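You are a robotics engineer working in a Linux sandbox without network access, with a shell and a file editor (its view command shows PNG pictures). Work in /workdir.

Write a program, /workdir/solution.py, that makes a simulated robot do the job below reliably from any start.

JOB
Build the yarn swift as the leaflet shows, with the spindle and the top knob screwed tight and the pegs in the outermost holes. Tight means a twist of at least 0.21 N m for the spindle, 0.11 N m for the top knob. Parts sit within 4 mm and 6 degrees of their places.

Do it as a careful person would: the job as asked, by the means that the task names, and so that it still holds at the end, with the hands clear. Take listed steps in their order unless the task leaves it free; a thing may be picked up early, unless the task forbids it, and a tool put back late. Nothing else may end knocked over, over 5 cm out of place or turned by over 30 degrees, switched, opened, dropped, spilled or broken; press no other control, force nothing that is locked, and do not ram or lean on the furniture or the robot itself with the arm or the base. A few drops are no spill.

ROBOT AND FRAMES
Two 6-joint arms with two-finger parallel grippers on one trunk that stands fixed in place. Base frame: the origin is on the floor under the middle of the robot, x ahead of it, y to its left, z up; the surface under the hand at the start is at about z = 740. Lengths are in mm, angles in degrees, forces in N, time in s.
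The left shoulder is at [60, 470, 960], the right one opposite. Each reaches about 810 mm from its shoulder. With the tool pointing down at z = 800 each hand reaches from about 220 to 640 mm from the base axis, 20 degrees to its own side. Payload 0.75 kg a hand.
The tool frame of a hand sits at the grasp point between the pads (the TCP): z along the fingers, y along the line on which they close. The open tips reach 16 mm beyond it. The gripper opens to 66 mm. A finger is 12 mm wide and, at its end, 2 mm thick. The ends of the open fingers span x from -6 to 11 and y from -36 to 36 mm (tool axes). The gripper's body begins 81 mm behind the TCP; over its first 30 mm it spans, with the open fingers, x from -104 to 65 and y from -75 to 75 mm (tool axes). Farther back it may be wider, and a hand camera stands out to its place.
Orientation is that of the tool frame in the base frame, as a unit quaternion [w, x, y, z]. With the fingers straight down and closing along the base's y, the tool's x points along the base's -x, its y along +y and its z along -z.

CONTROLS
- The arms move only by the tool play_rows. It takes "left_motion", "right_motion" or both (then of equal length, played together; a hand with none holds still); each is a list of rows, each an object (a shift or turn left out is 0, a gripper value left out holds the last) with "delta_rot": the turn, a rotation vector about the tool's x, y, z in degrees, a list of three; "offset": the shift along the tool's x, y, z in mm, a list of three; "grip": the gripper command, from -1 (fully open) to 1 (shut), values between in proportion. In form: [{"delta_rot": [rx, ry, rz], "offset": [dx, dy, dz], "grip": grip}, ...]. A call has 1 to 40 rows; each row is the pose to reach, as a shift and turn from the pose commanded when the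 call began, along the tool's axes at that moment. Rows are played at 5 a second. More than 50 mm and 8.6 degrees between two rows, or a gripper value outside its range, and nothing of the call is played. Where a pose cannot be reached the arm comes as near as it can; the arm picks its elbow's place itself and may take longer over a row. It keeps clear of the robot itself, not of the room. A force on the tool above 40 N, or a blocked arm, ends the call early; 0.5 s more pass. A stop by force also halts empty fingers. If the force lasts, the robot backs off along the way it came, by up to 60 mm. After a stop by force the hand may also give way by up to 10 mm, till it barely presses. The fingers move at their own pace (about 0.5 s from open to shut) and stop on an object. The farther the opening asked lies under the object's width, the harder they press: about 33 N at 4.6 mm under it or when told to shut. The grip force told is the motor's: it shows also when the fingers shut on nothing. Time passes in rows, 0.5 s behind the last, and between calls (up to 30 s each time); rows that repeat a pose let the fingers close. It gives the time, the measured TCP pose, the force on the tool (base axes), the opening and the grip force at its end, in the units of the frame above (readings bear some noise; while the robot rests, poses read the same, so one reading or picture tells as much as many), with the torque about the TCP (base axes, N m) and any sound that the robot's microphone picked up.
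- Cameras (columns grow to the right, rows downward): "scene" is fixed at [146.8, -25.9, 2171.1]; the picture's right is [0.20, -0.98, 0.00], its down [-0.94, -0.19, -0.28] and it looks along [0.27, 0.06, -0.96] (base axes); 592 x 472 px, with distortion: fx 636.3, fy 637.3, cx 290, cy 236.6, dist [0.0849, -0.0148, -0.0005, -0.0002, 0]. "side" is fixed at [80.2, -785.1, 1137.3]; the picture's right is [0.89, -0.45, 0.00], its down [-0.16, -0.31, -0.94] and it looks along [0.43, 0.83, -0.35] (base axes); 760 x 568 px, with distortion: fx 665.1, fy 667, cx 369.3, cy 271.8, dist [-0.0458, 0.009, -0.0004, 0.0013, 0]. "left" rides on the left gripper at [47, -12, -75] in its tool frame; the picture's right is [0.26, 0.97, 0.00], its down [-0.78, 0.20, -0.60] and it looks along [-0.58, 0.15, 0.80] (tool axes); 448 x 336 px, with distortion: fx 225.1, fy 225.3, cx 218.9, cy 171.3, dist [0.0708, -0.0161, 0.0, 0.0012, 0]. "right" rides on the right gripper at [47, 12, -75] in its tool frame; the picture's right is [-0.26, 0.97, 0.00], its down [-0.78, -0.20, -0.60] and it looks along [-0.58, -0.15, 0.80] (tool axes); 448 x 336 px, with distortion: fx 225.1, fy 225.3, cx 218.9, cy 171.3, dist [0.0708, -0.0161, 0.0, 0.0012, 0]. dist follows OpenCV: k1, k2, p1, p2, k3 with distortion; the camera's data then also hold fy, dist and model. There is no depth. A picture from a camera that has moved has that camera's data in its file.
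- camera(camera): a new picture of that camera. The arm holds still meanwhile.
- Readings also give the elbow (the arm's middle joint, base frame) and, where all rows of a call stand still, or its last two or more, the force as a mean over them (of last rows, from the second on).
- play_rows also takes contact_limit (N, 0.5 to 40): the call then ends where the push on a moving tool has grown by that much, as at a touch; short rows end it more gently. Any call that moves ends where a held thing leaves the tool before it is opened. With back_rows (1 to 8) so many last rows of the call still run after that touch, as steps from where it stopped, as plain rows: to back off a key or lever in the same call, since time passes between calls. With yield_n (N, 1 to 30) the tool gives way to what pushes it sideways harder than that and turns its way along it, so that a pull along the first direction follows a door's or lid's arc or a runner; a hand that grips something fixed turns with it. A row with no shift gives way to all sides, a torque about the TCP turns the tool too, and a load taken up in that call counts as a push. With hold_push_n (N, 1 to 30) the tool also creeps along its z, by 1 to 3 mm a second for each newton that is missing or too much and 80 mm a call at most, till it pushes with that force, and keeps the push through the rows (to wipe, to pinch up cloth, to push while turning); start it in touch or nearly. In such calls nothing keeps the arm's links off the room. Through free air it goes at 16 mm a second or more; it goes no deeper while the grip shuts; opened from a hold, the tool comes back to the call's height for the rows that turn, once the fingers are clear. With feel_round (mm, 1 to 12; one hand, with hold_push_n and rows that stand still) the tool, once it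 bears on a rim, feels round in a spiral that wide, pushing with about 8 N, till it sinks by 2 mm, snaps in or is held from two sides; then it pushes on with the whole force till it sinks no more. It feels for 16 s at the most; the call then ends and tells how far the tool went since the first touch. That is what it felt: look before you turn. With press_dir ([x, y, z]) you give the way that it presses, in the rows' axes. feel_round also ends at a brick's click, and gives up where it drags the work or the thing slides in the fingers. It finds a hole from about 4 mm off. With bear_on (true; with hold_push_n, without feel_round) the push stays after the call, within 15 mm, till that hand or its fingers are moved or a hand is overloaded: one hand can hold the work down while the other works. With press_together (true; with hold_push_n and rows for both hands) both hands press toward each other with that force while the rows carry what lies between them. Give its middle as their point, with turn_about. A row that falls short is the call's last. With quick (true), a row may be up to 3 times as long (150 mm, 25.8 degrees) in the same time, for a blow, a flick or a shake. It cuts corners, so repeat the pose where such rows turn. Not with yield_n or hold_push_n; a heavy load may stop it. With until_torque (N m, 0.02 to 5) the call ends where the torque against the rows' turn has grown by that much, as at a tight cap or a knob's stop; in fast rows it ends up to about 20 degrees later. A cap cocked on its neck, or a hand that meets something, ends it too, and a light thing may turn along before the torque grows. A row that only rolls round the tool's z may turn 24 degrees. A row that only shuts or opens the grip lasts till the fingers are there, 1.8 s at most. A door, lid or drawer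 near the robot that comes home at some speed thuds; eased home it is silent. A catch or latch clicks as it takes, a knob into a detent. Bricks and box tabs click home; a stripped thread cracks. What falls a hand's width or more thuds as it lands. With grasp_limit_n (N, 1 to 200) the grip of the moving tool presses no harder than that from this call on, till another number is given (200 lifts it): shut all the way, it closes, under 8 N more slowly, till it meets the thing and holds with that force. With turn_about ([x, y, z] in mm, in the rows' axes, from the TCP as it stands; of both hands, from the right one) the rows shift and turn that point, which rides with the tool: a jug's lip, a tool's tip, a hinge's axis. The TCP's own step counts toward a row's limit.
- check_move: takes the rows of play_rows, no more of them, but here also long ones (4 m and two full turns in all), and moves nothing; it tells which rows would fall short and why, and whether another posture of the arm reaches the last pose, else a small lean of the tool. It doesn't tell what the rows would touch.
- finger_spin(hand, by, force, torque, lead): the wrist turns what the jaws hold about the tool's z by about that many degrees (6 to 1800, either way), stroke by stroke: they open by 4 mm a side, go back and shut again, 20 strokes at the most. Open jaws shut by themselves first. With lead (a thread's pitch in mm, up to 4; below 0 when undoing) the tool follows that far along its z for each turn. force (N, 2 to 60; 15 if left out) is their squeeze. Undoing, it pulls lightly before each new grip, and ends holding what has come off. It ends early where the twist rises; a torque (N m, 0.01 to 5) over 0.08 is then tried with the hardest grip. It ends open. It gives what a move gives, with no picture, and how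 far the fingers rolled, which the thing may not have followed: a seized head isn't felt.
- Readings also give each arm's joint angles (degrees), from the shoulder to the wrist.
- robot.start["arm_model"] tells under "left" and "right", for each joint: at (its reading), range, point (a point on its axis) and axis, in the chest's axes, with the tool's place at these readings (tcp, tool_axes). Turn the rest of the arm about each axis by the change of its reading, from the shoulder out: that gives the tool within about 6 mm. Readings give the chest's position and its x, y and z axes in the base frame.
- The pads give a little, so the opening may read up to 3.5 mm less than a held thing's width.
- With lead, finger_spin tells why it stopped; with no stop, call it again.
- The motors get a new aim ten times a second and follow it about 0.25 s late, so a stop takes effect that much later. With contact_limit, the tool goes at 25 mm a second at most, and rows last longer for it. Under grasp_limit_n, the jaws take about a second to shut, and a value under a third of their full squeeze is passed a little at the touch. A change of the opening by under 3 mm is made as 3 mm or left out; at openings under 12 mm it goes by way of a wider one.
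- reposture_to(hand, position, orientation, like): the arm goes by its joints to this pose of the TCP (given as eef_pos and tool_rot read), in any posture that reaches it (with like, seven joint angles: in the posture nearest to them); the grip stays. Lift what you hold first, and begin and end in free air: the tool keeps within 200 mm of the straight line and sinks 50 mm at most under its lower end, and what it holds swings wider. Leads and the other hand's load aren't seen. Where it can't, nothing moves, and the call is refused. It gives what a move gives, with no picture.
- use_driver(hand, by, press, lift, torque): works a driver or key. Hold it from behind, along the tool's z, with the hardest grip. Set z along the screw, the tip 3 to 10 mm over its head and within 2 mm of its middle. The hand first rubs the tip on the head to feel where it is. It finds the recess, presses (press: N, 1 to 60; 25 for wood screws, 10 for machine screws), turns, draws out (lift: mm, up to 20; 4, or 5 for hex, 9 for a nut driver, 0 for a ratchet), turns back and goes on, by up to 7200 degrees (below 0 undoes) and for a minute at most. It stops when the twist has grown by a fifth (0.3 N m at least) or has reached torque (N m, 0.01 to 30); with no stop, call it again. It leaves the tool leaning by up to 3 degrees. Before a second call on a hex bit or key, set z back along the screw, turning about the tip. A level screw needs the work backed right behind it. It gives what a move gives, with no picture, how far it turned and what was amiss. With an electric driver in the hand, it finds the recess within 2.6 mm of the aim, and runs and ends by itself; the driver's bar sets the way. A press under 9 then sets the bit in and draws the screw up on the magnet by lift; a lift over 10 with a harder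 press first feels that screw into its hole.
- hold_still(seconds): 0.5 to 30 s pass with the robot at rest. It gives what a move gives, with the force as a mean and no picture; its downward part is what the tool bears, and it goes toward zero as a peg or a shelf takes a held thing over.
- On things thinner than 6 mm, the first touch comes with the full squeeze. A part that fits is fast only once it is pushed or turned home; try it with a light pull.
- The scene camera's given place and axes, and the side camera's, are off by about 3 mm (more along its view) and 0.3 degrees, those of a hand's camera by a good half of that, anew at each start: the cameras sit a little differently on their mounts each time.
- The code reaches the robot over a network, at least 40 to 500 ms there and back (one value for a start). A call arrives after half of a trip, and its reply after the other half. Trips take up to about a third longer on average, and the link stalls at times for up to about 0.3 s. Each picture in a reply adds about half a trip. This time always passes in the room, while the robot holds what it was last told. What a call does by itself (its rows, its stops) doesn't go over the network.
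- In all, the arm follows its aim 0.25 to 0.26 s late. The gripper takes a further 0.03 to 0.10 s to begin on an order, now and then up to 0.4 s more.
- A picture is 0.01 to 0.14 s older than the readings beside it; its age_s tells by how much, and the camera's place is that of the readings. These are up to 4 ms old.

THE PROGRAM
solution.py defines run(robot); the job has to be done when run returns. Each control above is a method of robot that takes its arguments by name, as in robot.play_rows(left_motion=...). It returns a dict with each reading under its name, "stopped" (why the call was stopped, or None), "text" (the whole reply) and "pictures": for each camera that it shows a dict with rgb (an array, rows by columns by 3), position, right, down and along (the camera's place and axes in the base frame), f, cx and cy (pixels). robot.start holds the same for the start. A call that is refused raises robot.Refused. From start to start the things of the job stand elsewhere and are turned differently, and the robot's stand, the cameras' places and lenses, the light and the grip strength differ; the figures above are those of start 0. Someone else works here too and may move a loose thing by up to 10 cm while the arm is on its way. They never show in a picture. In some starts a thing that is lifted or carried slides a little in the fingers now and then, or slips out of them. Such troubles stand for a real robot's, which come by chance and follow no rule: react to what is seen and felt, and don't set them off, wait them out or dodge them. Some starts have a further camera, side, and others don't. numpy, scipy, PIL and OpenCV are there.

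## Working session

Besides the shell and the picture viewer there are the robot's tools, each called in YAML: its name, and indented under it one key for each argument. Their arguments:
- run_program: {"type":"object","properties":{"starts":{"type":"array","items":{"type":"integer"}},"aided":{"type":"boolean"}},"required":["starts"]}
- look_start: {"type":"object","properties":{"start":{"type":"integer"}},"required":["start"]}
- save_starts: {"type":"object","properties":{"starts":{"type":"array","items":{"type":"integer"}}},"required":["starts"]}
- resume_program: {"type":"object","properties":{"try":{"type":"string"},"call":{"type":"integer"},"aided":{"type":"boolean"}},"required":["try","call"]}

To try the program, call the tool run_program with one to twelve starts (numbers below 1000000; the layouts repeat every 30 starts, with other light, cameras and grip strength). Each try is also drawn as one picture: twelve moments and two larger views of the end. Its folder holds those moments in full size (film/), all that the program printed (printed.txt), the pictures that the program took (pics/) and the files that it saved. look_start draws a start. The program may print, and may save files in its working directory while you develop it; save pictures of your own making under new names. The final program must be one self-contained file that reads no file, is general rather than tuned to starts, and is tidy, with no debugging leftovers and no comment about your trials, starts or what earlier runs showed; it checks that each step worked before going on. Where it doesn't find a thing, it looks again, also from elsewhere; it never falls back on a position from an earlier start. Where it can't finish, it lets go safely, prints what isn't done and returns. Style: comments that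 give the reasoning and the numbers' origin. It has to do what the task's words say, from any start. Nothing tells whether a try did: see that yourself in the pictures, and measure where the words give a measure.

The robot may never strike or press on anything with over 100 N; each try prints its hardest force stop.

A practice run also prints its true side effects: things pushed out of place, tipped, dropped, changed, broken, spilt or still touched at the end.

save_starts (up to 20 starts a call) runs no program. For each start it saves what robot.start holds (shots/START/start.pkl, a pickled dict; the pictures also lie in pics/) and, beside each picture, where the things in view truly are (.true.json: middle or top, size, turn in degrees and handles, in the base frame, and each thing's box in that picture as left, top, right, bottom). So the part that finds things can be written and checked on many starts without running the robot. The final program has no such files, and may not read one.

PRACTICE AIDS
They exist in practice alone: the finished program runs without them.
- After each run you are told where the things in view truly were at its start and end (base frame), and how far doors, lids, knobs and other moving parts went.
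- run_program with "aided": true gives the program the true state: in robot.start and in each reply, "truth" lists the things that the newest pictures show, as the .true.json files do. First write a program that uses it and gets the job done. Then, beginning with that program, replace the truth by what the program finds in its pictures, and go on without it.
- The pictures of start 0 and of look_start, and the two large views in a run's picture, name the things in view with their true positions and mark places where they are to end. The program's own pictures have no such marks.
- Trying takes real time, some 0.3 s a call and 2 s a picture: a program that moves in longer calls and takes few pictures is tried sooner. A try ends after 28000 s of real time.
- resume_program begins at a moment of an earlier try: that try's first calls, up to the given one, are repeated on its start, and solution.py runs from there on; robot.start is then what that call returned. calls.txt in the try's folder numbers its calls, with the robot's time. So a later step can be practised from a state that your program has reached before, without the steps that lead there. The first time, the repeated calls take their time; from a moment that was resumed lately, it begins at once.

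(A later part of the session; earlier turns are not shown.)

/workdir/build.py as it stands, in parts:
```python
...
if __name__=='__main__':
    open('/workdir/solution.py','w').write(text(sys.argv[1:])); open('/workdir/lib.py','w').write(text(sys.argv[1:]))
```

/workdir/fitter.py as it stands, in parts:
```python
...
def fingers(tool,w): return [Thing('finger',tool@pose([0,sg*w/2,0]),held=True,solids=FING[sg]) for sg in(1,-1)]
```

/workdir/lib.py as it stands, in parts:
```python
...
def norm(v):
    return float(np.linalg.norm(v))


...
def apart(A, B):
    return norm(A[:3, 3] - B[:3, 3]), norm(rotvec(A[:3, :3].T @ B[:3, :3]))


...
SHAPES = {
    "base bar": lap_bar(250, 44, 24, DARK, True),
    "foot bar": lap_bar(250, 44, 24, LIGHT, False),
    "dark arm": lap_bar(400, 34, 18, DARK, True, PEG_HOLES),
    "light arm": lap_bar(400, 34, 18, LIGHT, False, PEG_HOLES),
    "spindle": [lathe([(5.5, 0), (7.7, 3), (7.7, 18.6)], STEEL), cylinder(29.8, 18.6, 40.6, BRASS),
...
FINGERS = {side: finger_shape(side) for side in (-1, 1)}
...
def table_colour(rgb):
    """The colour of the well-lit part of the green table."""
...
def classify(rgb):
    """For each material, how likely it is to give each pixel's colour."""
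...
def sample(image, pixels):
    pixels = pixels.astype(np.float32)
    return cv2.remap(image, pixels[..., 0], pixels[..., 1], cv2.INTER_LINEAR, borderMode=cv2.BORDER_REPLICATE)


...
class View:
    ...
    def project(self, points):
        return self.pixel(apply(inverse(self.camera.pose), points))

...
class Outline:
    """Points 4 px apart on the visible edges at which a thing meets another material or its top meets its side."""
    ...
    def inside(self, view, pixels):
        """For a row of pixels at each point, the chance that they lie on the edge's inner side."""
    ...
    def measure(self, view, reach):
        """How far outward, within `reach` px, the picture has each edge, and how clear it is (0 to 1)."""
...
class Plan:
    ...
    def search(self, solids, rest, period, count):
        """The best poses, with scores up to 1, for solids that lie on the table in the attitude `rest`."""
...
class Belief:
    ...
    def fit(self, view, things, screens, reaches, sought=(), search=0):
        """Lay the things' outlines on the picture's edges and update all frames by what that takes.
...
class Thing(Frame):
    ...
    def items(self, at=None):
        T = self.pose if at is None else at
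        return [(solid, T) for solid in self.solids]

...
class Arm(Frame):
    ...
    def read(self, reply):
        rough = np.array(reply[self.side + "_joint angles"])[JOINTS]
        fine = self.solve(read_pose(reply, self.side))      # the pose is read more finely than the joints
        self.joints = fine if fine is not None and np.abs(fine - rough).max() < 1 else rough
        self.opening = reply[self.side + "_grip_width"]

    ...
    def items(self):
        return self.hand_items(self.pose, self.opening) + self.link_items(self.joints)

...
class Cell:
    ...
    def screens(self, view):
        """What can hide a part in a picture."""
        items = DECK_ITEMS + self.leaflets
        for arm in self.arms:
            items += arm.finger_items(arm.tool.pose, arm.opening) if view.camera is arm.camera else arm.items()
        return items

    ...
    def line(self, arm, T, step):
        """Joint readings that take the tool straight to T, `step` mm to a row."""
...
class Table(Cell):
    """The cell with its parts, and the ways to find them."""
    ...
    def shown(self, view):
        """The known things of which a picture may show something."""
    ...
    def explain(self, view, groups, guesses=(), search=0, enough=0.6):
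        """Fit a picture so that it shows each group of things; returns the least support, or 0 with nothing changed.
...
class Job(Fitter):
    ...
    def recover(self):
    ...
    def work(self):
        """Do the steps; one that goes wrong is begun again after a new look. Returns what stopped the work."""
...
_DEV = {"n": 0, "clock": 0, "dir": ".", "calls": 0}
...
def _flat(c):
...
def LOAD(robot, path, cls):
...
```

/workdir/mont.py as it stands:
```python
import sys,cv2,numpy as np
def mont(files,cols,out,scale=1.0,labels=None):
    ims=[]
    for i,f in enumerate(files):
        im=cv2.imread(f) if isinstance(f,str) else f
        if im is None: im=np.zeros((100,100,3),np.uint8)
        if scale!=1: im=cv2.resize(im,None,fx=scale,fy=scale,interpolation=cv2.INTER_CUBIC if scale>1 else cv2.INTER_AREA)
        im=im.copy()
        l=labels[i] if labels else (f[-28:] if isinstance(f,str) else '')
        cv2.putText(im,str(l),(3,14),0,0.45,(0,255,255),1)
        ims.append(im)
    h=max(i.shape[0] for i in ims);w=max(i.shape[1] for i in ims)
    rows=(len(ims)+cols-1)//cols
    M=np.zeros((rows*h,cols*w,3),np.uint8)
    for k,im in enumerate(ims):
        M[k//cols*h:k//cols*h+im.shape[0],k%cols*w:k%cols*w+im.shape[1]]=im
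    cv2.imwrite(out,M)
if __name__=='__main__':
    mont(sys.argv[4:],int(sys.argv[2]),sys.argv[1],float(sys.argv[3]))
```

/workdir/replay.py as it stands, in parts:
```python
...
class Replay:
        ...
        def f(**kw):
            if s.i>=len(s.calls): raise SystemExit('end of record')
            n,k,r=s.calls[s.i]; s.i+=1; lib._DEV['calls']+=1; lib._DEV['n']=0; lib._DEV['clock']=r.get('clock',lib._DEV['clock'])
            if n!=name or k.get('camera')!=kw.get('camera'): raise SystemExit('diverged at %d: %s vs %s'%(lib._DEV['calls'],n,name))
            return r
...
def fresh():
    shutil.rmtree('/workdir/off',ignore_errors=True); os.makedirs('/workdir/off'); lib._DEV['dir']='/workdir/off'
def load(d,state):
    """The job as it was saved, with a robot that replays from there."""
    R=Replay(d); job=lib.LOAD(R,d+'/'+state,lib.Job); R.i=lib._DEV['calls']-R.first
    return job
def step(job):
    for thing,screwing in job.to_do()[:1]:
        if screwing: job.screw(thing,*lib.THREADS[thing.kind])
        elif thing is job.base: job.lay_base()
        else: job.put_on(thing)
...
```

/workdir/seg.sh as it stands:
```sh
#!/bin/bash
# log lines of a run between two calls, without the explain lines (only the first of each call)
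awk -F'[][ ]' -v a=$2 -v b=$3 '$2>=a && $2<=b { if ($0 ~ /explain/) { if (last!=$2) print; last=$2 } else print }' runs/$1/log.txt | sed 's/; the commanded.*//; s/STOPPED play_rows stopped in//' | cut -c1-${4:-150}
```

```bash
cd /workdir; ./seg.sh 031_start7 488 690 | grep -v 'explain\|sight\|shut\|review' | cut -c1-110
```

```text
[488 1088] SAVED peg_488 after call 488
[488 1088] present peg 0.32 0 0.32
[488 1088] fetch peg 0.32 ('right', 11.951349325443289, (19, 32, 0.0, False))
[497 1102] in hand [-1.51  0.49 -0.12] [-0.71 -0.79  0.2 ]
[499 1108] in hand [ 0.03  0.07 -0.17] [ 0.02 -0.01  0.06]
[500 1110] lower 28 [ 0.39  0.69 29.04]
[501 1110] in hand [ 0.21  0.05 -0.23] [-0.04  0.05  0.05]
[502 1112] lower 23 [-0.59  0.35 23.07]
[503 1113] lower 20 [-1.07 -0.14 18.84]
[504 1114] lower 17.84 [ 0.06 -0.45 17.2 ]
[505 1116] lower 9 [0.17 1.22 9.08]
[506 1118] lower 0 [0.19 0.51 0.38]
[507 1118] peg depth 0.75 13.86
[511 1122] seated peg [0.08 0.23 1.6 ] [ 0.34 -0.09 -0.  ]
[513 1128] SAVED peg_513 after call 513
[513 1128] present peg 0.39 0 0.39
[513 1128] fetch peg 0.39 ('right', 11.996249104192714, (19, 32, 0.0, False))
[522 1141] in hand [-0.95  0.39  0.44] [-0.52  0.32  0.19]
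[524 1149] in hand [-0.24  0.08 -1.14] [-0.14 -0.61  0.03]
[525 1151] lower 28 [ 1.56 -1.21 24.37]
[526 1151] in hand [-0.32  0.04 -0.06] [-0.05 -0.61  0.02]
[527 1152] lower 23 [ 0.76 -2.31 23.11]
[528 1153] lower 20 [ 0.65 -2.17 18.58]
[529 1154] lower 17.58 [ 0.26  2.96 18.29]
[530 1156] lower 9 [-0.08  1.59  9.84]
[531 1158] lower 0 [ 0.35 -2.5  -2.47]
[532 1158] peg depth 0.91 14.61
[536 1162] seated peg [0.1  0.03 0.35] [-0.12 -0.08  0.  ]
[538 1170] SAVED peg_538 after call 538
[538 1170] present peg 1.37 -105 inf
[551 1196] fetch peg 0.02 ('right', 0.02125807787354006, (19, 32, 0.0, False))
[563 1218] in hand [-0.39  0.06  0.79] [-0.2   0.24 -0.01]
[565 1223] in hand [ 0.07  0.09 -0.24] [ 0.08 -0.11  0.02]
[566 1225] lower 28 [-0.53 -0.25 27.84]
[567 1225] in hand [ 0.05 -0.04  0.11] [-0.09  0.14 -0.  ]
[568 1227] lower 23 [-0.92 -0.37 21.49]
[569 1228] lower 20 [ 0.83  1.44 20.34]
[570 1229] lower 18 [-0.41  0.24 16.49]
[571 1230] lower 9 [-1.83 -1.28  7.94]
[572 1232] lower 0 [-0.4  -0.23  2.07]
[573 1232] peg depth 0.92 13.57
[577 1236] seated peg [-0.03  0.08  0.58] [ 0.15 -0.   -0.  ]
[579 1242] SAVED peg_579 after call 579
[579 1242] present peg 1.32 -90 inf
[591 1266] fetch peg 0.02 ('right', 0.046292604414816196, (19, 32, 0.0, False))
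[602 1288] in hand [-0.65  0.32  0.7 ] [-0.59 -0.56 -0.03]
[604 1292] in hand [ 0.08  0.09 -0.14] [ 0.03  0.15 -0.04]
[605 1294] lower 28 [ 0.76  0.11 29.66]
[606 1294] in hand [0.09 0.04 0.16] [-0.07  0.24 -0.02]
[607 1296] lower 23 [ 0.19 -0.29 23.33]
[608 1297] lower 20 [-1.8   0.19 18.38]
[609 1298] lower 17.38 [-0.68  1.33 16.43]
[610 1299] lower 9 [ 0.12  2.08 10.58]
[611 1301] lower 0 [0.12 2.01 2.37]
[612 1301] peg depth 0.89 -2.12
[612 1301] RETRY the peg has caught on the rim of its hole
[615 1305] in hand [-0.65  0.1   0.23] [ 0.01 -0.37 -0.  ]
[616 1307] lower 28 [-0.96  1.33 28.26]
[617 1307] in hand [-0.01 -0.02  0.09] [-0.18 -0.05 -0.04]
[618 1308] lower 23 [-0.14  0.82 21.92]
[619 1310] lower 20 [ 0.49  0.13 20.47]
[620 1311] lower 18 [ 0.17 -1.6  18.22]
[621 1313] lower 9 [ 0.89  0.25 13.16]
[621 1313] RETRY the peg does not go into its place
[624 1316] in hand [0.05 0.06 0.15] [ 0.01  0.16 -0.01]
[625 1318] lower 28 [-1.95  0.81 27.45]
[626 1318] in hand [0.15 0.01 0.06] [-0.11  0.13 -0.02]
[627 1319] lower 23 [ 1.04  0.92 26.47]
[628 1321] lower 20 [-0.59 -1.21 18.96]
[629 1322] lower 17.96 [-0.29  1.44 17.  ]
[630 1324] lower 9 [ 0.63  0.36 10.27]
[631 1326] lower 0 [0.94 0.48 1.86]
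[632 1326] peg depth 0.91 -1.32
[632 1326] RETRY the peg has caught on the rim of its hole
[632 1326] TROUBLE peg the peg has caught on the rim of its hole
[635 1332] in hand [-0.43  0.05 -0.51] [-0.07 -1.09 -0.04]
[637 1335] down [-0.11  0.33 -1.05]
[642 1344] SAVED peg_642 after call 642
[642 1344] present peg 0.03 0 0.03
[642 1344] fetch peg 0.03 ('right', 0.04117008891475393, (19, 32, 0.0, False))
[653 1359] in hand [ 1.09 -0.32  0.55] [ 0.4   1.1  -0.03]
[655 1363] in hand [-0.24 -0.09  0.53] [ 0.12  0.59 -0.02]
[656 1365] lower 28 [ 2.04 -0.32 27.82]
[657 1365] in hand [-0.07 -0.05  0.11] [ 0.11 -0.14 -0.01]
[658 1367] lower 23 [-0.27  0.79 21.39]
[659 1368] lower 20 [-0.48 -0.51 17.49]
[660 1369] lower 16.49 [-0.17 -0.43 17.21]
[661 1370] lower 9 [ 0.54  0.85 11.05]
[662 1372] lower 0 [-0.2   1.29  3.07]
[663 1372] peg depth 0.87 -4.63
[663 1372] RETRY the peg has caught on the rim of its hole
[666 1376] in hand [-0.93 -0.   -0.44] [ 0.02 -1.71  0.  ]
[667 1378] lower 28 [ 0.89 -0.46 28.73]
[668 1378] in hand [-0.31 -0.03  0.34] [-0.04 -0.03 -0.01]
[669 1380] lower 23 [ 1.35  0.21 26.67]
[670 1382] lower 20 [ 1.65 -0.04 20.81]
[671 1383] lower 18 [ 0.43  1.38 18.52]
[672 1384] lower 9 [ 0.02 -0.22  8.65]
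[673 1386] lower 0 [ 1.35 -0.37  0.08]
[674 1386] peg depth 0.9 -3.84
[674 1386] RETRY the peg has caught on the rim of its hole
[677 1390] in hand [-1.    0.05 -0.  ] [ 0.   -1.19 -0.02]
[678 1392] lower 28 [ 0.93  0.76 28.38]
[679 1392] in hand [-0.22 -0.04  0.12] [-0.13 -0.38 -0.06]
[680 1394] lower 23 [-2.33 -3.98 18.87]
[681 1395] lower 17.87 [-0.64 -0.77 17.55]
[682 1396] lower 16.55 [-0.71 -1.52 14.99]
[683 1397] lower 9 [ 1.21  1.88 12.88]
[684 1400] lower 0 [1.18 1.95 0.44]
[685 1400] peg depth 0.86 14.66
[689 1404] seated peg [0.16 0.15 1.1 ] [ 0.05 -0.19  0.  ]
[690 1410] cpu 70.05
```

```bash
cd /workdir; d=runs/031_start7; python3 mont.py v/a.png 2 1.2 $d/fit606_0.jpg $d/fit612_0.jpg $d/fit668_0.jpg $d/fit674_0.jpg
```

```text
(no output)
```

View /workdir/v/a.png

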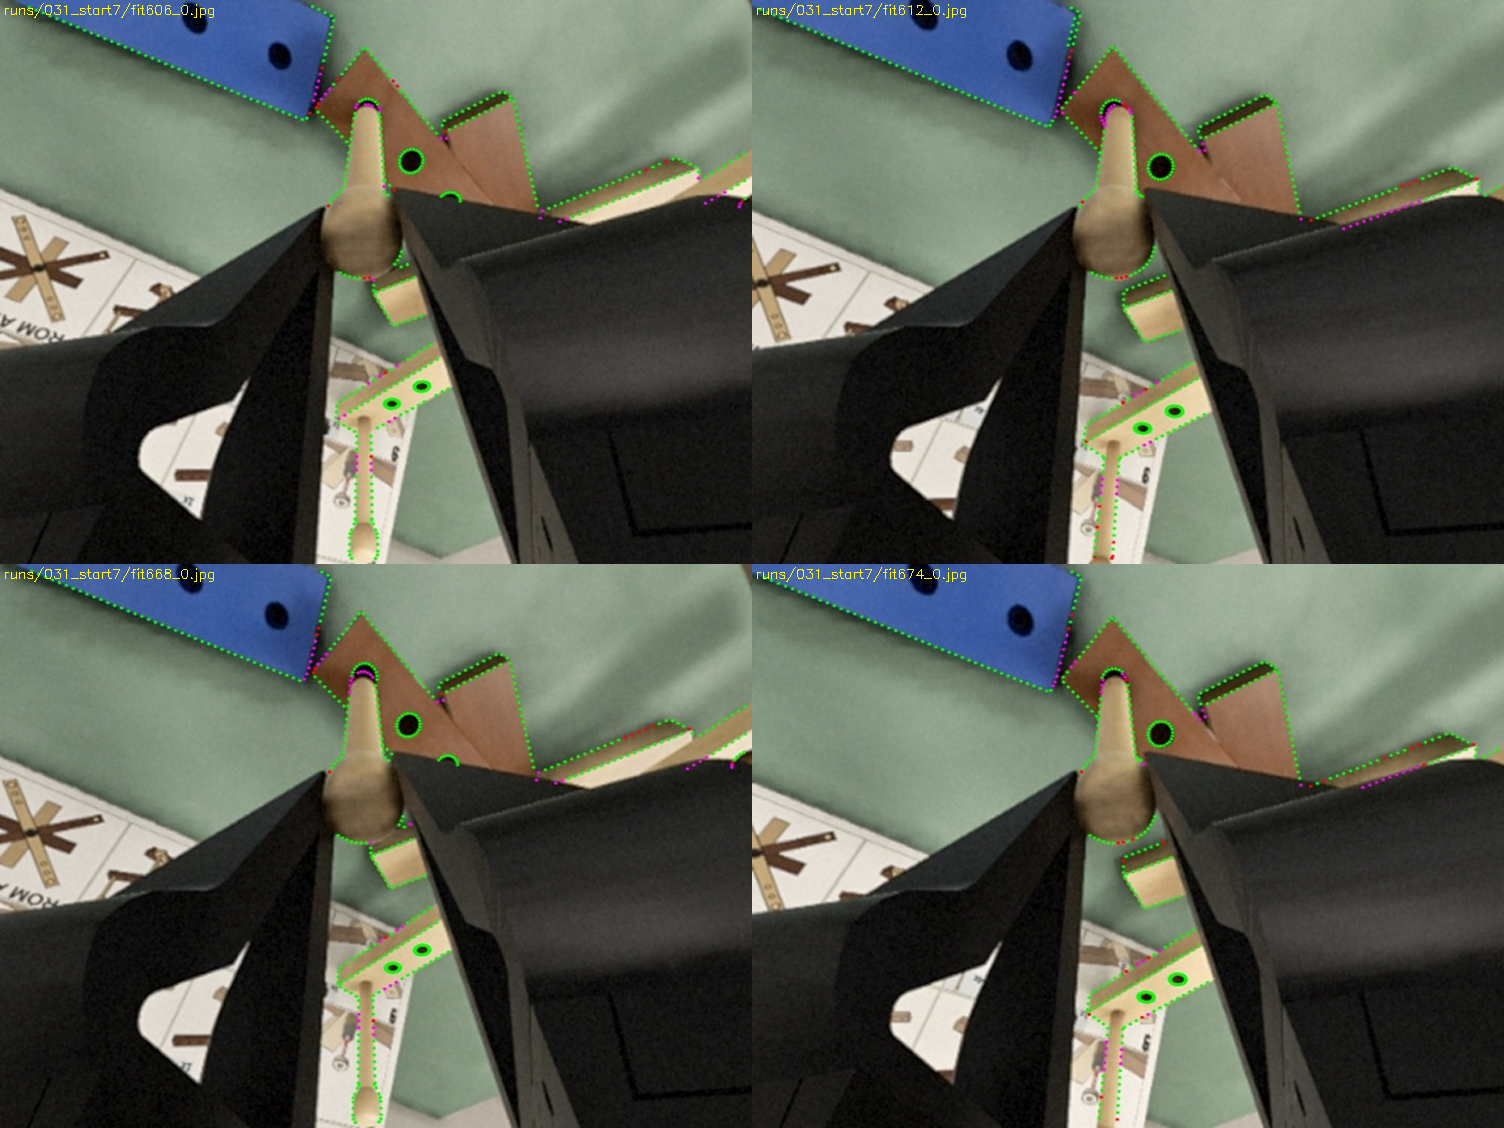

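```bash
cd /workdir; cat replay.py; cat mont.py; cat resume.sh; cat dev_resume.py
```

```text
"""Offline: feed a run's recorded replies to the current lib. usage: replay.py rundir [statefile [first call of the record]]"""
import sys,pickle,os,shutil,lib,re
def records(d):
    f=open(d+'/calls.pkl','rb'); out=[]
    while True:
        try: out.append(pickle.load(f))
        except EOFError: return out
class Replay:
    Refused=RuntimeError
    def __init__(s,d):
        r=records(d); s.start,s.calls,s.i=r[0],r[1:],0
        s.first=int(re.findall(r'^\[(\d+) ',open(d+'/log.txt').read(),re.M)[-1])-len(s.calls)
    def __getattr__(s,name):
        def f(**kw):
            if s.i>=len(s.calls): raise SystemExit('end of record')
            n,k,r=s.calls[s.i]; s.i+=1; lib._DEV['calls']+=1; lib._DEV['n']=0; lib._DEV['clock']=r.get('clock',lib._DEV['clock'])
            if n!=name or k.get('camera')!=kw.get('camera'): raise SystemExit('diverged at %d: %s vs %s'%(lib._DEV['calls'],n,name))
            return r
        return f
def fresh():
    shutil.rmtree('/workdir/off',ignore_errors=True); os.makedirs('/workdir/off'); lib._DEV['dir']='/workdir/off'
def load(d,state):
    """The job as it was saved, with a robot that replays from there."""
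    R=Replay(d); job=lib.LOAD(R,d+'/'+state,lib.Job); R.i=lib._DEV['calls']-R.first
    return job
def step(job):
    for thing,screwing in job.to_do()[:1]:
        if screwing: job.screw(thing,*lib.THREADS[thing.kind])
        elif thing is job.base: job.lay_base()
        else: job.put_on(thing)
if __name__=='__main__':
    fresh()
    if len(sys.argv)>2:
        job=load(sys.argv[1],sys.argv[2])
        try: step(job)
        except lib.Trouble as t: lib.LOG('TROUBLE',t); job.recover()
        job.work()
    else: lib.run(Replay(sys.argv[1]))
import sys,cv2,numpy as np
def mont(files,cols,out,scale=1.0,labels=None):
    ims=[]
    for i,f in enumerate(files):
        im=cv2.imread(f) if isinstance(f,str) else f
        if im is None: im=np.zeros((100,100,3),np.uint8)
        if scale!=1: im=cv2.resize(im,None,fx=scale,fy=scale,interpolation=cv2.INTER_CUBIC if scale>1 else cv2.INTER_AREA)
        im=im.copy()
        l=labels[i] if labels else (f[-28:] if isinstance(f,str) else '')
        cv2.putText(im,str(l),(3,14),0,0.45,(0,255,255),1)
        ims.append(im)
    h=max(i.shape[0] for i in ims);w=max(i.shape[1] for i in ims)
    rows=(len(ims)+cols-1)//cols
    M=np.zeros((rows*h,cols*w,3),np.uint8)
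    for k,im in enumerate(ims):
        M[k//cols*h:k//cols*h+im.shape[0],k%cols*w:k%cols*w+im.shape[1]]=im
    cv2.imwrite(out,M)
if __name__=='__main__':
    mont(sys.argv[4:],int(sys.argv[2]),sys.argv[1],float(sys.argv[3]))
#!/bin/bash
# usage: resume.sh statefile [extra dev files]  -> builds a solution.py that goes on from that state
cat > /workdir/dev_resume.py <<EOF
def _run(robot):
    job = LOAD(robot, "/workdir/$1", Job)
    globals().get("EXPERIMENT", lambda j: print(j.work(), [(t.kind, s) for t, s in j.to_do()]))(job)
    for arm in job.arms:
        if not arm.held:
            job.park(arm)
EOF
shift
python3 /workdir/build.py dev_log.py dev_resume.py "$@"
def _run(robot):
    job = LOAD(robot, "/workdir/runs/028_start6/state_spindle_screw_131.pkl", Job)
    globals().get("EXPERIMENT", lambda j: print(j.work(), [(t.kind, s) for t, s in j.to_do()]))(job)
    for arm in job.arms:
        if not arm.held:
            job.park(arm)
```

```bash
cd /workdir; cat >> replay.py <<'E'
class Hit(BaseException): pass
def state_before(d,call):
    import glob
    c=[(int(f.rsplit('_',1)[1][:-4]),os.path.basename(f)) for f in glob.glob(d+'/state_*.pkl')]
    return max(x for x in c if x[0]<call)[1]
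def at(d,call):
    """Replay to the explain at a call; returns job, view, groups, guesses."""
    d='/workdir/runs/'+d; job=load(d,state_before(d,call)); old=lib.Table.explain
    def hook(self,view,groups,guesses=(),*a,**k):
        if lib._DEV['calls']==call: raise Hit(job,view,groups,guesses)
        return old(self,view,groups,guesses,*a,**k)
    lib.Table.explain=hook
    try:
        try: step(job)
        except lib.Trouble as t: job.recover()
        job.work()
    except Hit as h: return h.args
    finally: lib.Table.explain=old
def zoom(view,things,screens,px,half=30,scale=8):
    import numpy as np,cv2
    x0,y0=(np.round(px)-half).astype(int)
    im=((view.rgb[...,::-1]/255.)**.75*255).astype(np.uint8)
    im=cv2.warpAffine(im,np.array([[scale,0,-x0*scale],[0,scale,-y0*scale]],float),(2*half*scale,)*2,flags=cv2.INTER_CUBIC)
    o=lib.Outline(view,things,screens); e,w=o.measure(view,3)
    for p,n,r,w in zip(o.pixels,o.normals,e,w):
        q=(p-[x0,y0])*scale
        cv2.circle(im,tuple(np.round(q).astype(int)),2,(0,255,0) if w>.3 else (255,0,255),-1)
        if w>.3: cv2.line(im,tuple(np.round(q).astype(int)),tuple(np.round(q+n*r*scale).astype(int)),(0,0,255),1)
    return im
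E
python3 - <<'E'
import re
s=open('/workdir/replay.py').read()
i=s.index("if __name__=='__main__':"); j=s.index("class Hit")
open('/workdir/replay.py','w').write(s[:i]+s[j:]+s[i:j])
E
cat > t19.py <<'E'
import replay,lib,numpy as np,mont
replay.fresh(); ims=[];lab=[]
for call in (501,507,567,573,606,612,657,663):
    job,view,groups,guesses=replay.at('031_start7',call)
    job.explain(view,groups,guesses)
    peg=job.right.held
    ims.append(replay.zoom(view,job.shown(view),job.screens(view),view.project(peg.place),18,10)); lab.append(call)
mont.mont(ims,4,'v/a.png',1,lab)
E
python3 t19.py; ls -la runs/031_start7/state_peg_579.pkl; df -h . | tail -1
```

```text
-rw-r--r-- 1 agent agent 443612 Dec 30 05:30 runs/031_start7/state_peg_579.pkl
/dev/vda        252G  3.0G   79G   4% /
```

View /workdir/v/a.png

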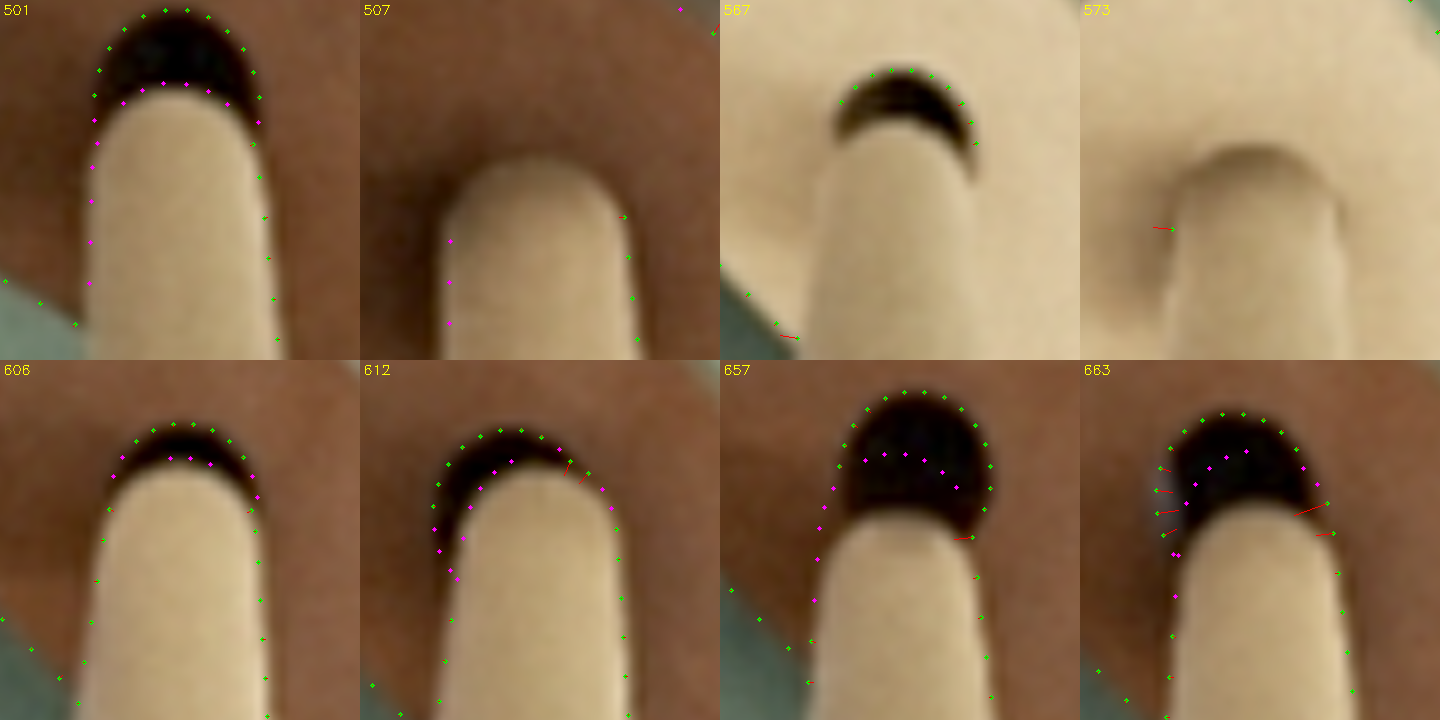

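```bash
cd /workdir; cat > t20.py <<'E'
import replay,lib,numpy as np,mont
from lib import *
replay.fresh()
job,view,groups,guesses=replay.at('031_start7',501)
job.explain(view,groups,guesses)
peg=job.right.held
o=Outline(view,job.shown(view),job.screens(view)); e,w=o.measure(view,3)
c=view.project(peg.place)
k=np.nonzero(np.linalg.norm(o.pixels-c,axis=1)<20)[0]
print(table_colour(view.rgb))
steps=np.array([-4,-3,-2,-1,0,1,2,3,4.])
px=o.pixels[:,None]+o.normals[:,None]*steps[None,:,None]
ch=o.inside(view,px)
for i in k[:30]: print((o.pixels[i]-c).round(),o.inner[i],o.outer[i],o.flank[i],round(w[i],2),ch[i].round(1), sample(view.colour,px[i:i+1,[1,7]]).round()[0].ravel())
E
python3 t20.py
```

```text
[100. 119.  96.]
[-10.  14.] 1 0 False 1.0 [1.  1.  1.  0.9 0.5 0.1 0.  0.  0. ] [113.  89.  60.  84.  99.  81.]
[-14.  12.] 1 0 False 1.0 [1.  1.  1.  0.9 0.6 0.  0.  0.  0. ] [ 70.  38.  19.  86. 101.  81.]
[-17.  10.] 1 0 False 1.0 [1.  1.  1.  1.  0.7 0.1 0.  0.  0. ] [ 76.  42.  22.  88. 103.  83.]
[  8. -11.] 8 1 True 1.0 [1. 1. 1. 1. 1. 0. 0. 0. 0.] [ 4.  1.  0. 90. 54. 30.]
[  5. -15.] 8 1 True 1.0 [1.  1.  1.  1.  0.9 0.  0.  0.  0. ] [ 3.  2.  1. 96. 56. 33.]
[  7. -13.] 8 1 True 1.0 [1. 1. 1. 1. 1. 0. 0. 0. 0.] [ 3.  2.  0. 94. 56. 31.]
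[ 8. -8.] 8 1 False 1.0 [0.4 1.  1.  1.  1.  0.  0.  0.  0. ] [26. 16.  3. 91. 52. 31.]
[ 8. -6.] 8 1 False 0.0 [0.  0.  0.3 1.  1.  0.9 0.6 0.5 0.5] [126. 105.  74.  87.  49.  27.]
[ -7. -13.] 8 1 True 1.0 [1. 1. 1. 1. 1. 0. 0. 0. 0.] [ 6.  2.  0. 72. 40. 20.]
[ -8. -11.] 8 1 True 1.0 [1.  1.  1.  1.  0.7 0.  0.  0.  0. ] [10.  4.  0. 55. 28. 10.]
[ -1. -17.] 8 1 True 1.0 [1. 1. 1. 1. 1. 0. 0. 0. 0.] [ 0.  0.  0. 84. 47. 24.]
[  3. -16.] 8 1 True 1.0 [1. 1. 1. 1. 1. 0. 0. 0. 0.] [ 3.  1.  1. 88. 51. 28.]
[ -3. -16.] 8 1 True 1.0 [1. 1. 1. 1. 1. 0. 0. 0. 0.] [ 4.  2.  1. 83. 47. 26.]
[  1. -17.] 8 1 True 1.0 [1. 1. 1. 1. 1. 0. 0. 0. 0.] [ 1.  0.  0. 86. 50. 28.]
[ -5. -15.] 8 1 True 1.0 [1.  1.  1.  1.  0.9 0.  0.  0.  0. ] [ 7.  5.  3. 79. 46. 24.]
[-8. -9.] 8 1 True 1.0 [0.  1.  1.  1.  0.9 0.  0.  0.  0. ] [28. 15.  6. 54. 29. 12.]
[-8. -6.] 8 1 False 0.0 [0.  0.  0.2 1.  1.  1.  1.  1.  1. ] [101.  77.  54.  49.  23.   7.]
[-8. -4.] 2 1 True 0.0 [0.1 0.1 0.2 0.1 0.  0.  0.  0.  0. ] [127.  98.  63.  48.  22.   7.]
[-8. -1.] 2 1 True 0.03 [0.1 0.1 0.2 0.2 0.1 0.  0.  0.  0. ] [126.  97.  62.  47.  21.   7.]
[-8.  2.] 2 1 True 0.19 [0.2 0.2 0.2 0.2 0.1 0.  0.  0.  0. ] [135. 107.  70.  56.  29.  11.]
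[-9.  6.] 2 1 True 0.13 [0.2 0.2 0.2 0.2 0.1 0.  0.  0.  0. ] [134. 106.  70.  64.  33.  13.]
[-9. 10.] 2 1 True 0.15 [0.2 0.2 0.2 0.2 0.1 0.  0.  0.  0. ] [131. 104.  67.  70.  39.  19.]
[-3. -9.] 2 8 True 0.0 [1. 1. 1. 1. 1. 1. 1. 1. 1.] [145. 116.  78.   7.   3.   0.]
[-5. -8.] 2 8 True 0.0 [1.  1.  1.  1.  1.  1.  0.9 1.  1. ] [135. 107.  69.  26.  10.   4.]
[ 8. -4.] 2 1 True 1.0 [1.  1.  1.  0.7 0.1 0.  0.  0.  0. ] [175. 149. 102.  88.  50.  28.]
[ 8. -0.] 2 1 True 1.0 [1.  1.  1.  1.  0.2 0.  0.  0.  0. ] [179. 151. 105.  80.  44.  20.]
[9. 4.] 2 1 True 1.0 [1.  1.  1.  1.  0.7 0.1 0.  0.  0. ] [177. 151. 104.  77.  41.  18.]
[9. 8.] 2 1 True 1.0 [1.  1.  1.  1.  0.4 0.1 0.  0.  0. ] [178. 153. 105.  82.  44.  21.]
[10. 12.] 2 1 True 1.0 [1.  1.  1.  1.  0.7 0.  0.  0.  0. ] [175. 149. 103.  85.  45.  22.]
[10. 16.] 2 1 True 1.0 [1.  1.  1.  1.  0.4 0.1 0.  0.  0. ] [174. 148. 103.  84.  48.  23.]
```

```bash
cd /workdir; ls runs/031_start7 | grep -v 'fit\|state_'; cmp lib.py runs/031_start7/solution.py && echo same
cat > snap.py <<'E'
"""Replay runs with their own code and dump the job at each explain: snaps/RUN/CALL_N.pkl"""
import sys,os,importlib.util,pickle
run=sys.argv[1]; d='/workdir/runs/'+run
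src=d+'/solution.py' if os.path.exists(d+'/solution.py') else '/workdir/lib.py'
spec=importlib.util.spec_from_file_location('lib',src); lib=importlib.util.module_from_spec(spec); sys.modules['lib']=lib; spec.loader.exec_module(lib)
import replay
out='/workdir/snaps/'+run; os.makedirs(out,exist_ok=True); lib._DEV['dir']=out
open(out+'/log.txt','w').close()
lib.SHOW=lambda *a:None; lib.SAVE=lambda *a:None
old=lib.Table.explain; n=[0]
def hook(self,view,groups,guesses=(),*a,**k):
    caller=sys._getframe(1).f_code.co_name
    big={x:view.__dict__.pop(x) for x in ('colour','grey','likely')}
    self.snap=dict(view=view,groups=groups,guesses=list(guesses),a=a,k=k,caller=caller)
    r,self.robot=self.robot,None
    pickle.dump(lib._flat(self),open('%s/%04d_%s_%s_%d.pkl'%(out,lib._DEV['calls'],caller,'+'.join(g[0].kind.replace(' ','') for g in groups),n[0]),'wb')); n[0]+=1
    self.robot=r; del self.snap; view.__dict__.update(big)
    return old(self,view,groups,guesses,*a,**k)
lib.Table.explain=hook
try: lib.run(replay.Replay(d))
except SystemExit as e: print(run,e)
print(run,lib._DEV['calls'],n[0])
E
cat >> replay.py <<'E'
def snap(f):
    """A snapshot of snap.py under the current lib: job, view, groups, guesses, args, kwargs."""
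    import numpy as np
    job=lib.LOAD(None,f,lib.Job); s=job.snap; v=s['view']
    v.colour=v.rgb.astype(np.float32); v.grey,v.likely=v.colour.mean(2),lib.classify(v.rgb)
    for t in job.things: t.solids=lib.SHAPES[t.kind]
    for a in job.arms:
        for k,t in a.fingers.items(): t.solids=lib.FINGERS[k]
    return job,v,s['groups'],s['guesses'],s['a'],s['k']
E
python3 - <<'E'
s=open('/workdir/replay.py').read()
i=s.index("if __name__=='__main__':"); j=s.index("def snap(f)")
open('/workdir/replay.py','w').write(s[:i]+s[j:]+s[i:j])
E
export OMP_NUM_THREADS=1 OPENBLAS_NUM_THREADS=1; time (echo 031_start0 031_start3 031_start7 031_start13 031_start14 031_start19 | tr ' ' '\n' | xargs -P2 -n1 python3 snap.py)
```

```text
calls.pkl
calls.txt
film
film.png
log.txt
pics
printed.txt
solution.py
same
Stopped because the knob is not where it was. Not done: fit the knob, fit the peg, fit the peg, fit the peg, fit the peg.
031_start0 487 98
Stopped because no hand can take the washer to its place. Not done: fit the washer, fit the knob, fit the peg, fit the peg, fit the peg, fit the peg.
031_start3 334 62
Stopped because a move was stopped: stopped in row 2 (left hand): the force on the tool passed its limit at 40 N (the readings are from after the stop); the commanded pose is now the measured one. Not done: fit the knob, fit the peg, fit the peg, fit the peg, fit the peg.
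031_start13 499 99
The swift is built.
031_start7 690 146
Stopped because the swift is not seen. Not done: fit the dark arm, fit the light arm, fit the washer, fit the knob, fit the peg, fit the peg, fit the peg, fit the peg.
031_start14 298 58
Stopped because no hand can take the dark arm to its place. Not done: fit the dark arm, fit the light arm, fit the washer, fit the knob, fit the peg, fit the peg, fit the peg, fit the peg.
031_start19 466 90
real	2m45.437s
user	5m23.548s
sys	0m3.110s
```

```bash
cd /workdir; cat > t21.py <<'E'
import re,glob,numpy as np
for d in sorted(glob.glob('runs/031*')+glob.glob('runs/029*')+glob.glob('runs/030*')):
    kind=None;n=0;touched=False;out=[]
    for l in open(d+'/log.txt'):
        m=re.search(r'\] shut (\D+) ',l)
        if m: kind=m.group(1);n=0;touched=False
        if 'RETRY' in l: touched=True
        m=re.search(r'^\[(\d+).*in hand \[(.*)\] \[(.*)\]',l)
        if m:
            s=np.array(m.group(2).split(),float); r=np.array(m.group(3).split(),float)
            if not touched and (np.linalg.norm(s)>(2.2 if n==0 else 1.2) or abs(r[1])>1.5): out.append('%s %s#%d x%.1f z%.1f p%.1f'%(m.group(1),kind,n,s[0],s[2],r[1]))
            n+=1
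    print(d,'; '.join(out))
E
python3 t21.py
```

```text
runs/029_start6 327 light arm#1 x0.4 z4.4 p-0.4; 365 washer#1 x-0.2 z0.6 p-2.3; 383 washer#0 x0.1 z0.3 p-2.5; 408 knob#0 x-0.9 z1.1 p-7.0; 410 knob#1 x0.1 z1.5 p0.0
runs/030_start6 
runs/031_start0 32 washer#0 x-1.5 z-0.0 p-3.3; 66 base bar#0 x2.8 z5.3 p9.4; 68 base bar#1 x3.0 z2.9 p5.1; 133 spindle#0 x-0.4 z0.0 p2.0; 289 washer#0 x0.3 z0.7 p-2.4; 395 washer#0 x1.0 z-0.7 p-9.3; 397 washer#1 x-0.4 z0.7 p-1.9; 416 washer#0 x0.5 z0.1 p-2.3; 450 knob#0 x-1.8 z0.1 p-21.2
runs/031_start13 250 washer#1 x-1.4 z3.4 p-2.8; 252 washer#2 x0.6 z-1.3 p0.4; 376 washer#2 x-0.1 z0.9 p-2.7; 411 knob#0 x0.3 z-0.6 p2.7; 427 knob#0 x-1.0 z0.7 p-15.4; 447 knob#0 x-2.0 z0.6 p-6.5; 475 knob#0 x-1.1 z-0.1 p-15.5
runs/031_start14 79 spindle#0 x-2.1 z1.2 p4.0; 267 dark arm#0 x1.4 z2.6 p0.1; 270 dark arm#1 x10.8 z2.8 p0.2
runs/031_start19 107 spindle#1 x1.1 z-1.3 p-0.9; 278 dark arm#1 x-10.2 z-0.7 p-0.3; 280 dark arm#2 x-3.8 z-2.1 p-0.2
runs/031_start3 213 washer#0 x1.5 z-0.0 p-13.3; 241 dark arm#1 x1.5 z-0.3 p-0.1; 261 dark arm#1 x1.1 z2.4 p-0.1
runs/031_start7 253 washer#0 x-0.1 z0.1 p-3.7; 365 washer#0 x-3.4 z0.5 p-0.1; 394 knob#0 x-2.2 z-0.9 p-22.1
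```

```bash
cd /workdir; ls snaps/031_start0 | grep -i 'washer\|knob\|spacer' | tr '\n' ' '; cat > t22.py <<'E'
import replay,lib,numpy as np,mont,sys,glob
replay.fresh(); ims=[];lab=[]
half,scale=int(sys.argv[1]),int(sys.argv[2])
for spec in sys.argv[3:]:
    run,call=spec.split(':'); f=glob.glob('snaps/031_start%s/%04d_*'%(run,int(call)))[0]
    job,view,groups,guesses,a,k=replay.snap(f)
    t=groups[0][0] if len(groups[0])==1 else groups[-1][0]
    before=t.state
    if 'check_load' in f:
        i=t.slot.start+4; job.belief.cov[i,:]=job.belief.cov[:,i]=0; job.belief.cov[i,i]=0.25
    job.belief.fit(view,list(dict.fromkeys(job.shown(view)+sum(groups,[]))),job.screens(view),(7,5,3,3),groups[0],(a or [k.get('search',0)])[0])
    ims.append(replay.zoom(view,job.shown(view),job.screens(view),view.project(t.centre),half,scale)); lab.append('%s %s %.0f/%.0f'%(spec,t.kind,t.seen,t.expected))
mont.mont(ims,3,'v/a.png',1,lab)
E
python3 t22.py 60 4 0:395 3:213 0:450 7:394 0:436 13:427
```

```text
0024_tell_apart_knob_1.pkl 0024_tell_apart_spacer_0.pkl 0026_sight_washer_2.pkl 0028_sight_washer_3.pkl 0032_check_load_washer_4.pkl 0034_check_load_washer_5.pkl 0040_sight_washer_6.pkl 0253_sight_spacer_44.pkl 0255_sight_spacer_45.pkl 0262_check_load_spacer_46.pkl 0264_check_load_spacer+basebar_47.pkl 0266_check_load_spacer+basebar_48.pkl 0276_watch_basebar+spacer_49.pkl 0280_sight_washer_50.pkl 0282_sight_washer_51.pkl 0289_check_load_washer_52.pkl 0291_check_load_washer+basebar_53.pkl 0293_check_load_washer+basebar_54.pkl 0303_watch_basebar+washer_55.pkl 0389_sight_washer_76.pkl 0391_sight_washer_77.pkl 0395_check_load_washer_78.pkl 0397_check_load_washer_79.pkl 0404_sight_washer_80.pkl 0407_sight_washer_81.pkl 0409_sight_washer_82.pkl 0416_check_load_washer_83.pkl 0418_check_load_washer+darkarm_84.pkl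 0420_check_load_washer+darkarm_85.pkl 0430_watch_darkarm+washer_86.pkl 0434_sight_knob_87.pkl 0436_sight_knob_88.pkl 0443_sight_knob_89.pkl 0445_sight_knob_90.pkl 0450_check_load_knob_91.pkl 0452_check_load_knob_92.pkl 0458_sight_knob_93.pkl 0462_sight_knob_94.pkl 0469_sight_knob_95.pkl 0476_sight_knob_96.pkl 0483_sight_knob_97.pkl 
```

View /workdir/v/a.png

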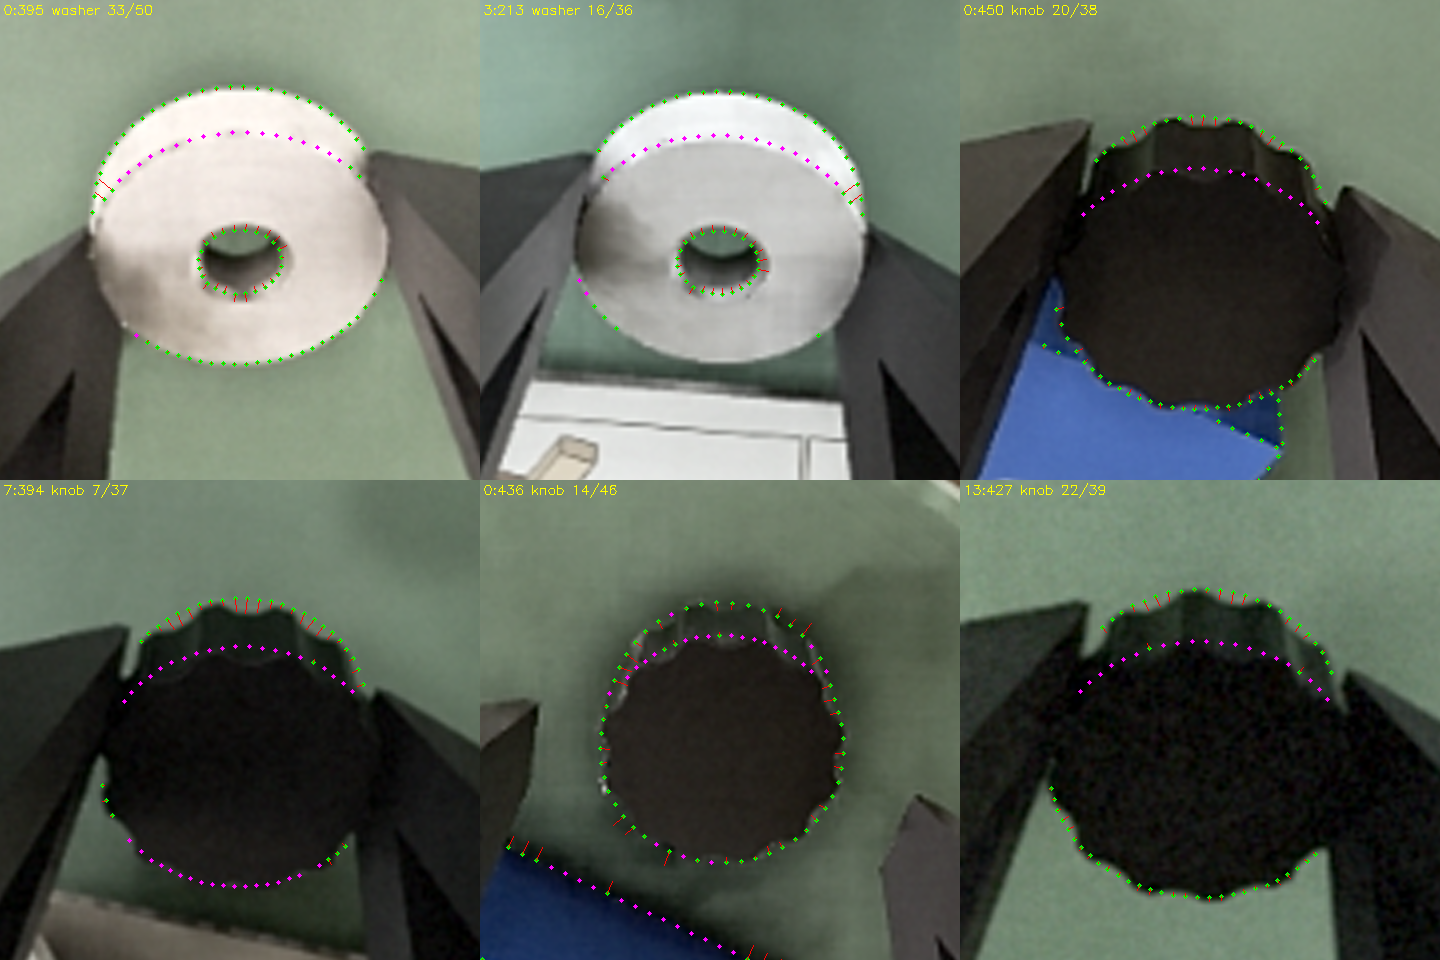

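```bash
cd /workdir; cp -r src src_ctx5; cat > t23.py <<'E'
"""Regression over snapshots: outcome of explain by caller and kind."""
import replay,lib,numpy as np,sys,glob,collections,os,pickle
from multiprocessing import Pool
lib.SHOW=lambda *a:None
def one(f):
    logs=[]; lib.LOG=lambda *a: logs.append(a)
    job,view,groups,guesses,a,k=replay.snap(f)
    before=[g[0].state.copy() for g in groups]
    r=job.explain(view,groups,guesses,*a,**k)
    first=logs[0][1]
    return f,r,[(x[0],x[1],x[2],x[3]) for x in first],len(logs),[lib.apart(b,g[0].state) for b,g in zip(before,groups)]
if __name__=='__main__':
    files=sorted(sum((glob.glob('snaps/'+p) for p in sys.argv[1:]),[]))
    with Pool(2) as p: res=p.map(one,files,4)
    by=collections.defaultdict(list)
    for f,r,first,n,d in res:
        for x in first: by[(os.path.basename(f).split('_')[1],x[0])].append((x[1]/max(8,x[2]),f.split('start')[1].split('/')[0]+':'+os.path.basename(f)[:4].lstrip('0')+('B' if x[3] and x[0] in lib.BARS else '')))
    for key,v in sorted(by.items()):
        v.sort(); print('%-6s %-9s n%3d med %.2f  low:'%(*key,len(v),v[len(v)//2][0]),' '.join('%.2f@%s'%x for x in v[:5] if x[0]<.62), ' '.join(x[1] for x in v if x[1][-1]=='B' and x[0]>=.62))
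    print('failed',' '.join(f.split('start')[1].split('/')[0]+':'+os.path.basename(f)[:4].lstrip('0') for f,r,*_ in res if not r))
E
export OMP_NUM_THREADS=1 OPENBLAS_NUM_THREADS=1; time python3 t23.py '031*/*.pkl'
```

```text
check  base bar  n 96 med 0.89  low: 0.22@0:66B 
check  dark arm  n 92 med 0.82  low: 0.61@19:405B 0.62@19:340 19:319B 19:291B 19:280B 14:247B 14:245B 14:249B 19:348B 14:270B 19:434B 19:346B 19:344B 19:430B 19:375B 19:432B 19:278B 19:377B 14:252B
check  foot bar  n 18 med 0.94  low:  
check  knob      n 13 med 0.63  low: 0.20@7:394 0.44@0:452 0.51@13:447 0.56@13:427 0.56@13:475 
check  light arm n 14 med 0.99  low:  
check  peg       n 24 med 0.86  low:  
check  spacer    n 18 med 0.76  low:  
check  spindle   n 22 med 0.84  low: 0.61@14:79 
check  washer    n 36 med 0.67  low: 0.02@13:225 0.26@13:223 0.49@13:250 0.54@3:213 0.57@13:376 
find   base bar  n  4 med 0.37  low: 0.37@14:295 0.37@14:296 0.37@14:297 0.37@14:298 
peg    dark arm  n  8 med 0.90  low:  
sight  base bar  n 23 med 0.93  low:  
sight  dark arm  n 50 med 0.87  low:  
sight  foot bar  n 12 med 1.00  low:  
sight  knob      n 21 med 0.55  low: 0.03@0:458 0.09@0:483 0.25@0:476 0.29@0:469 0.29@0:462 
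sight  light arm n 19 med 1.00  low:  
sight  peg       n 11 med 1.00  low:  
sight  spacer    n 12 med 0.75  low:  
sight  spindle   n 18 med 0.79  low: 0.61@7:117 
sight  washer    n 32 med 0.89  low: 0.00@13:234 0.00@3:325 
tell   knob      n  6 med 0.40  low: 0.33@13:24 0.36@7:24 0.38@19:24 0.40@0:24 
tell   spacer    n  6 med 0.77  low: 0.35@3:24 0.38@14:24 
watch  base bar  n 86 med 0.87  low: 0.03@14:290 
watch  dark arm  n 38 med 0.87  low: 0.02@14:290B 0.08@7:485 
watch  foot bar  n  6 med 1.00  low:  
watch  knob      n 10 med 0.69  low: 0.16@7:485 0.55@7:414 0.57@7:468 
watch  light arm n  8 med 0.95  low:  
watch  peg       n  4 med 0.95  low:  
watch  spacer    n  6 med 0.59  low: 0.47@0:276 0.57@7:243 0.58@19:219 0.59@13:195 
watch  spindle   n 63 med 0.72  low: 0.36@0:229 0.57@7:215 0.59@19:189 
watch  washer    n  9 med 0.76  low:  
failed 0:229 0:436 0:458 0:462 0:469 0:476 0:483 13:24 13:225 13:234 14:24 14:245 14:247 14:249 14:252 14:290 14:295 14:296 14:297 14:298 19:24 19:344 19:346 19:348 19:375 19:430 19:432 19:434 3:24 3:325 7:24
real	1m21.018s
user	2m36.976s
sys	0m2.044s
```

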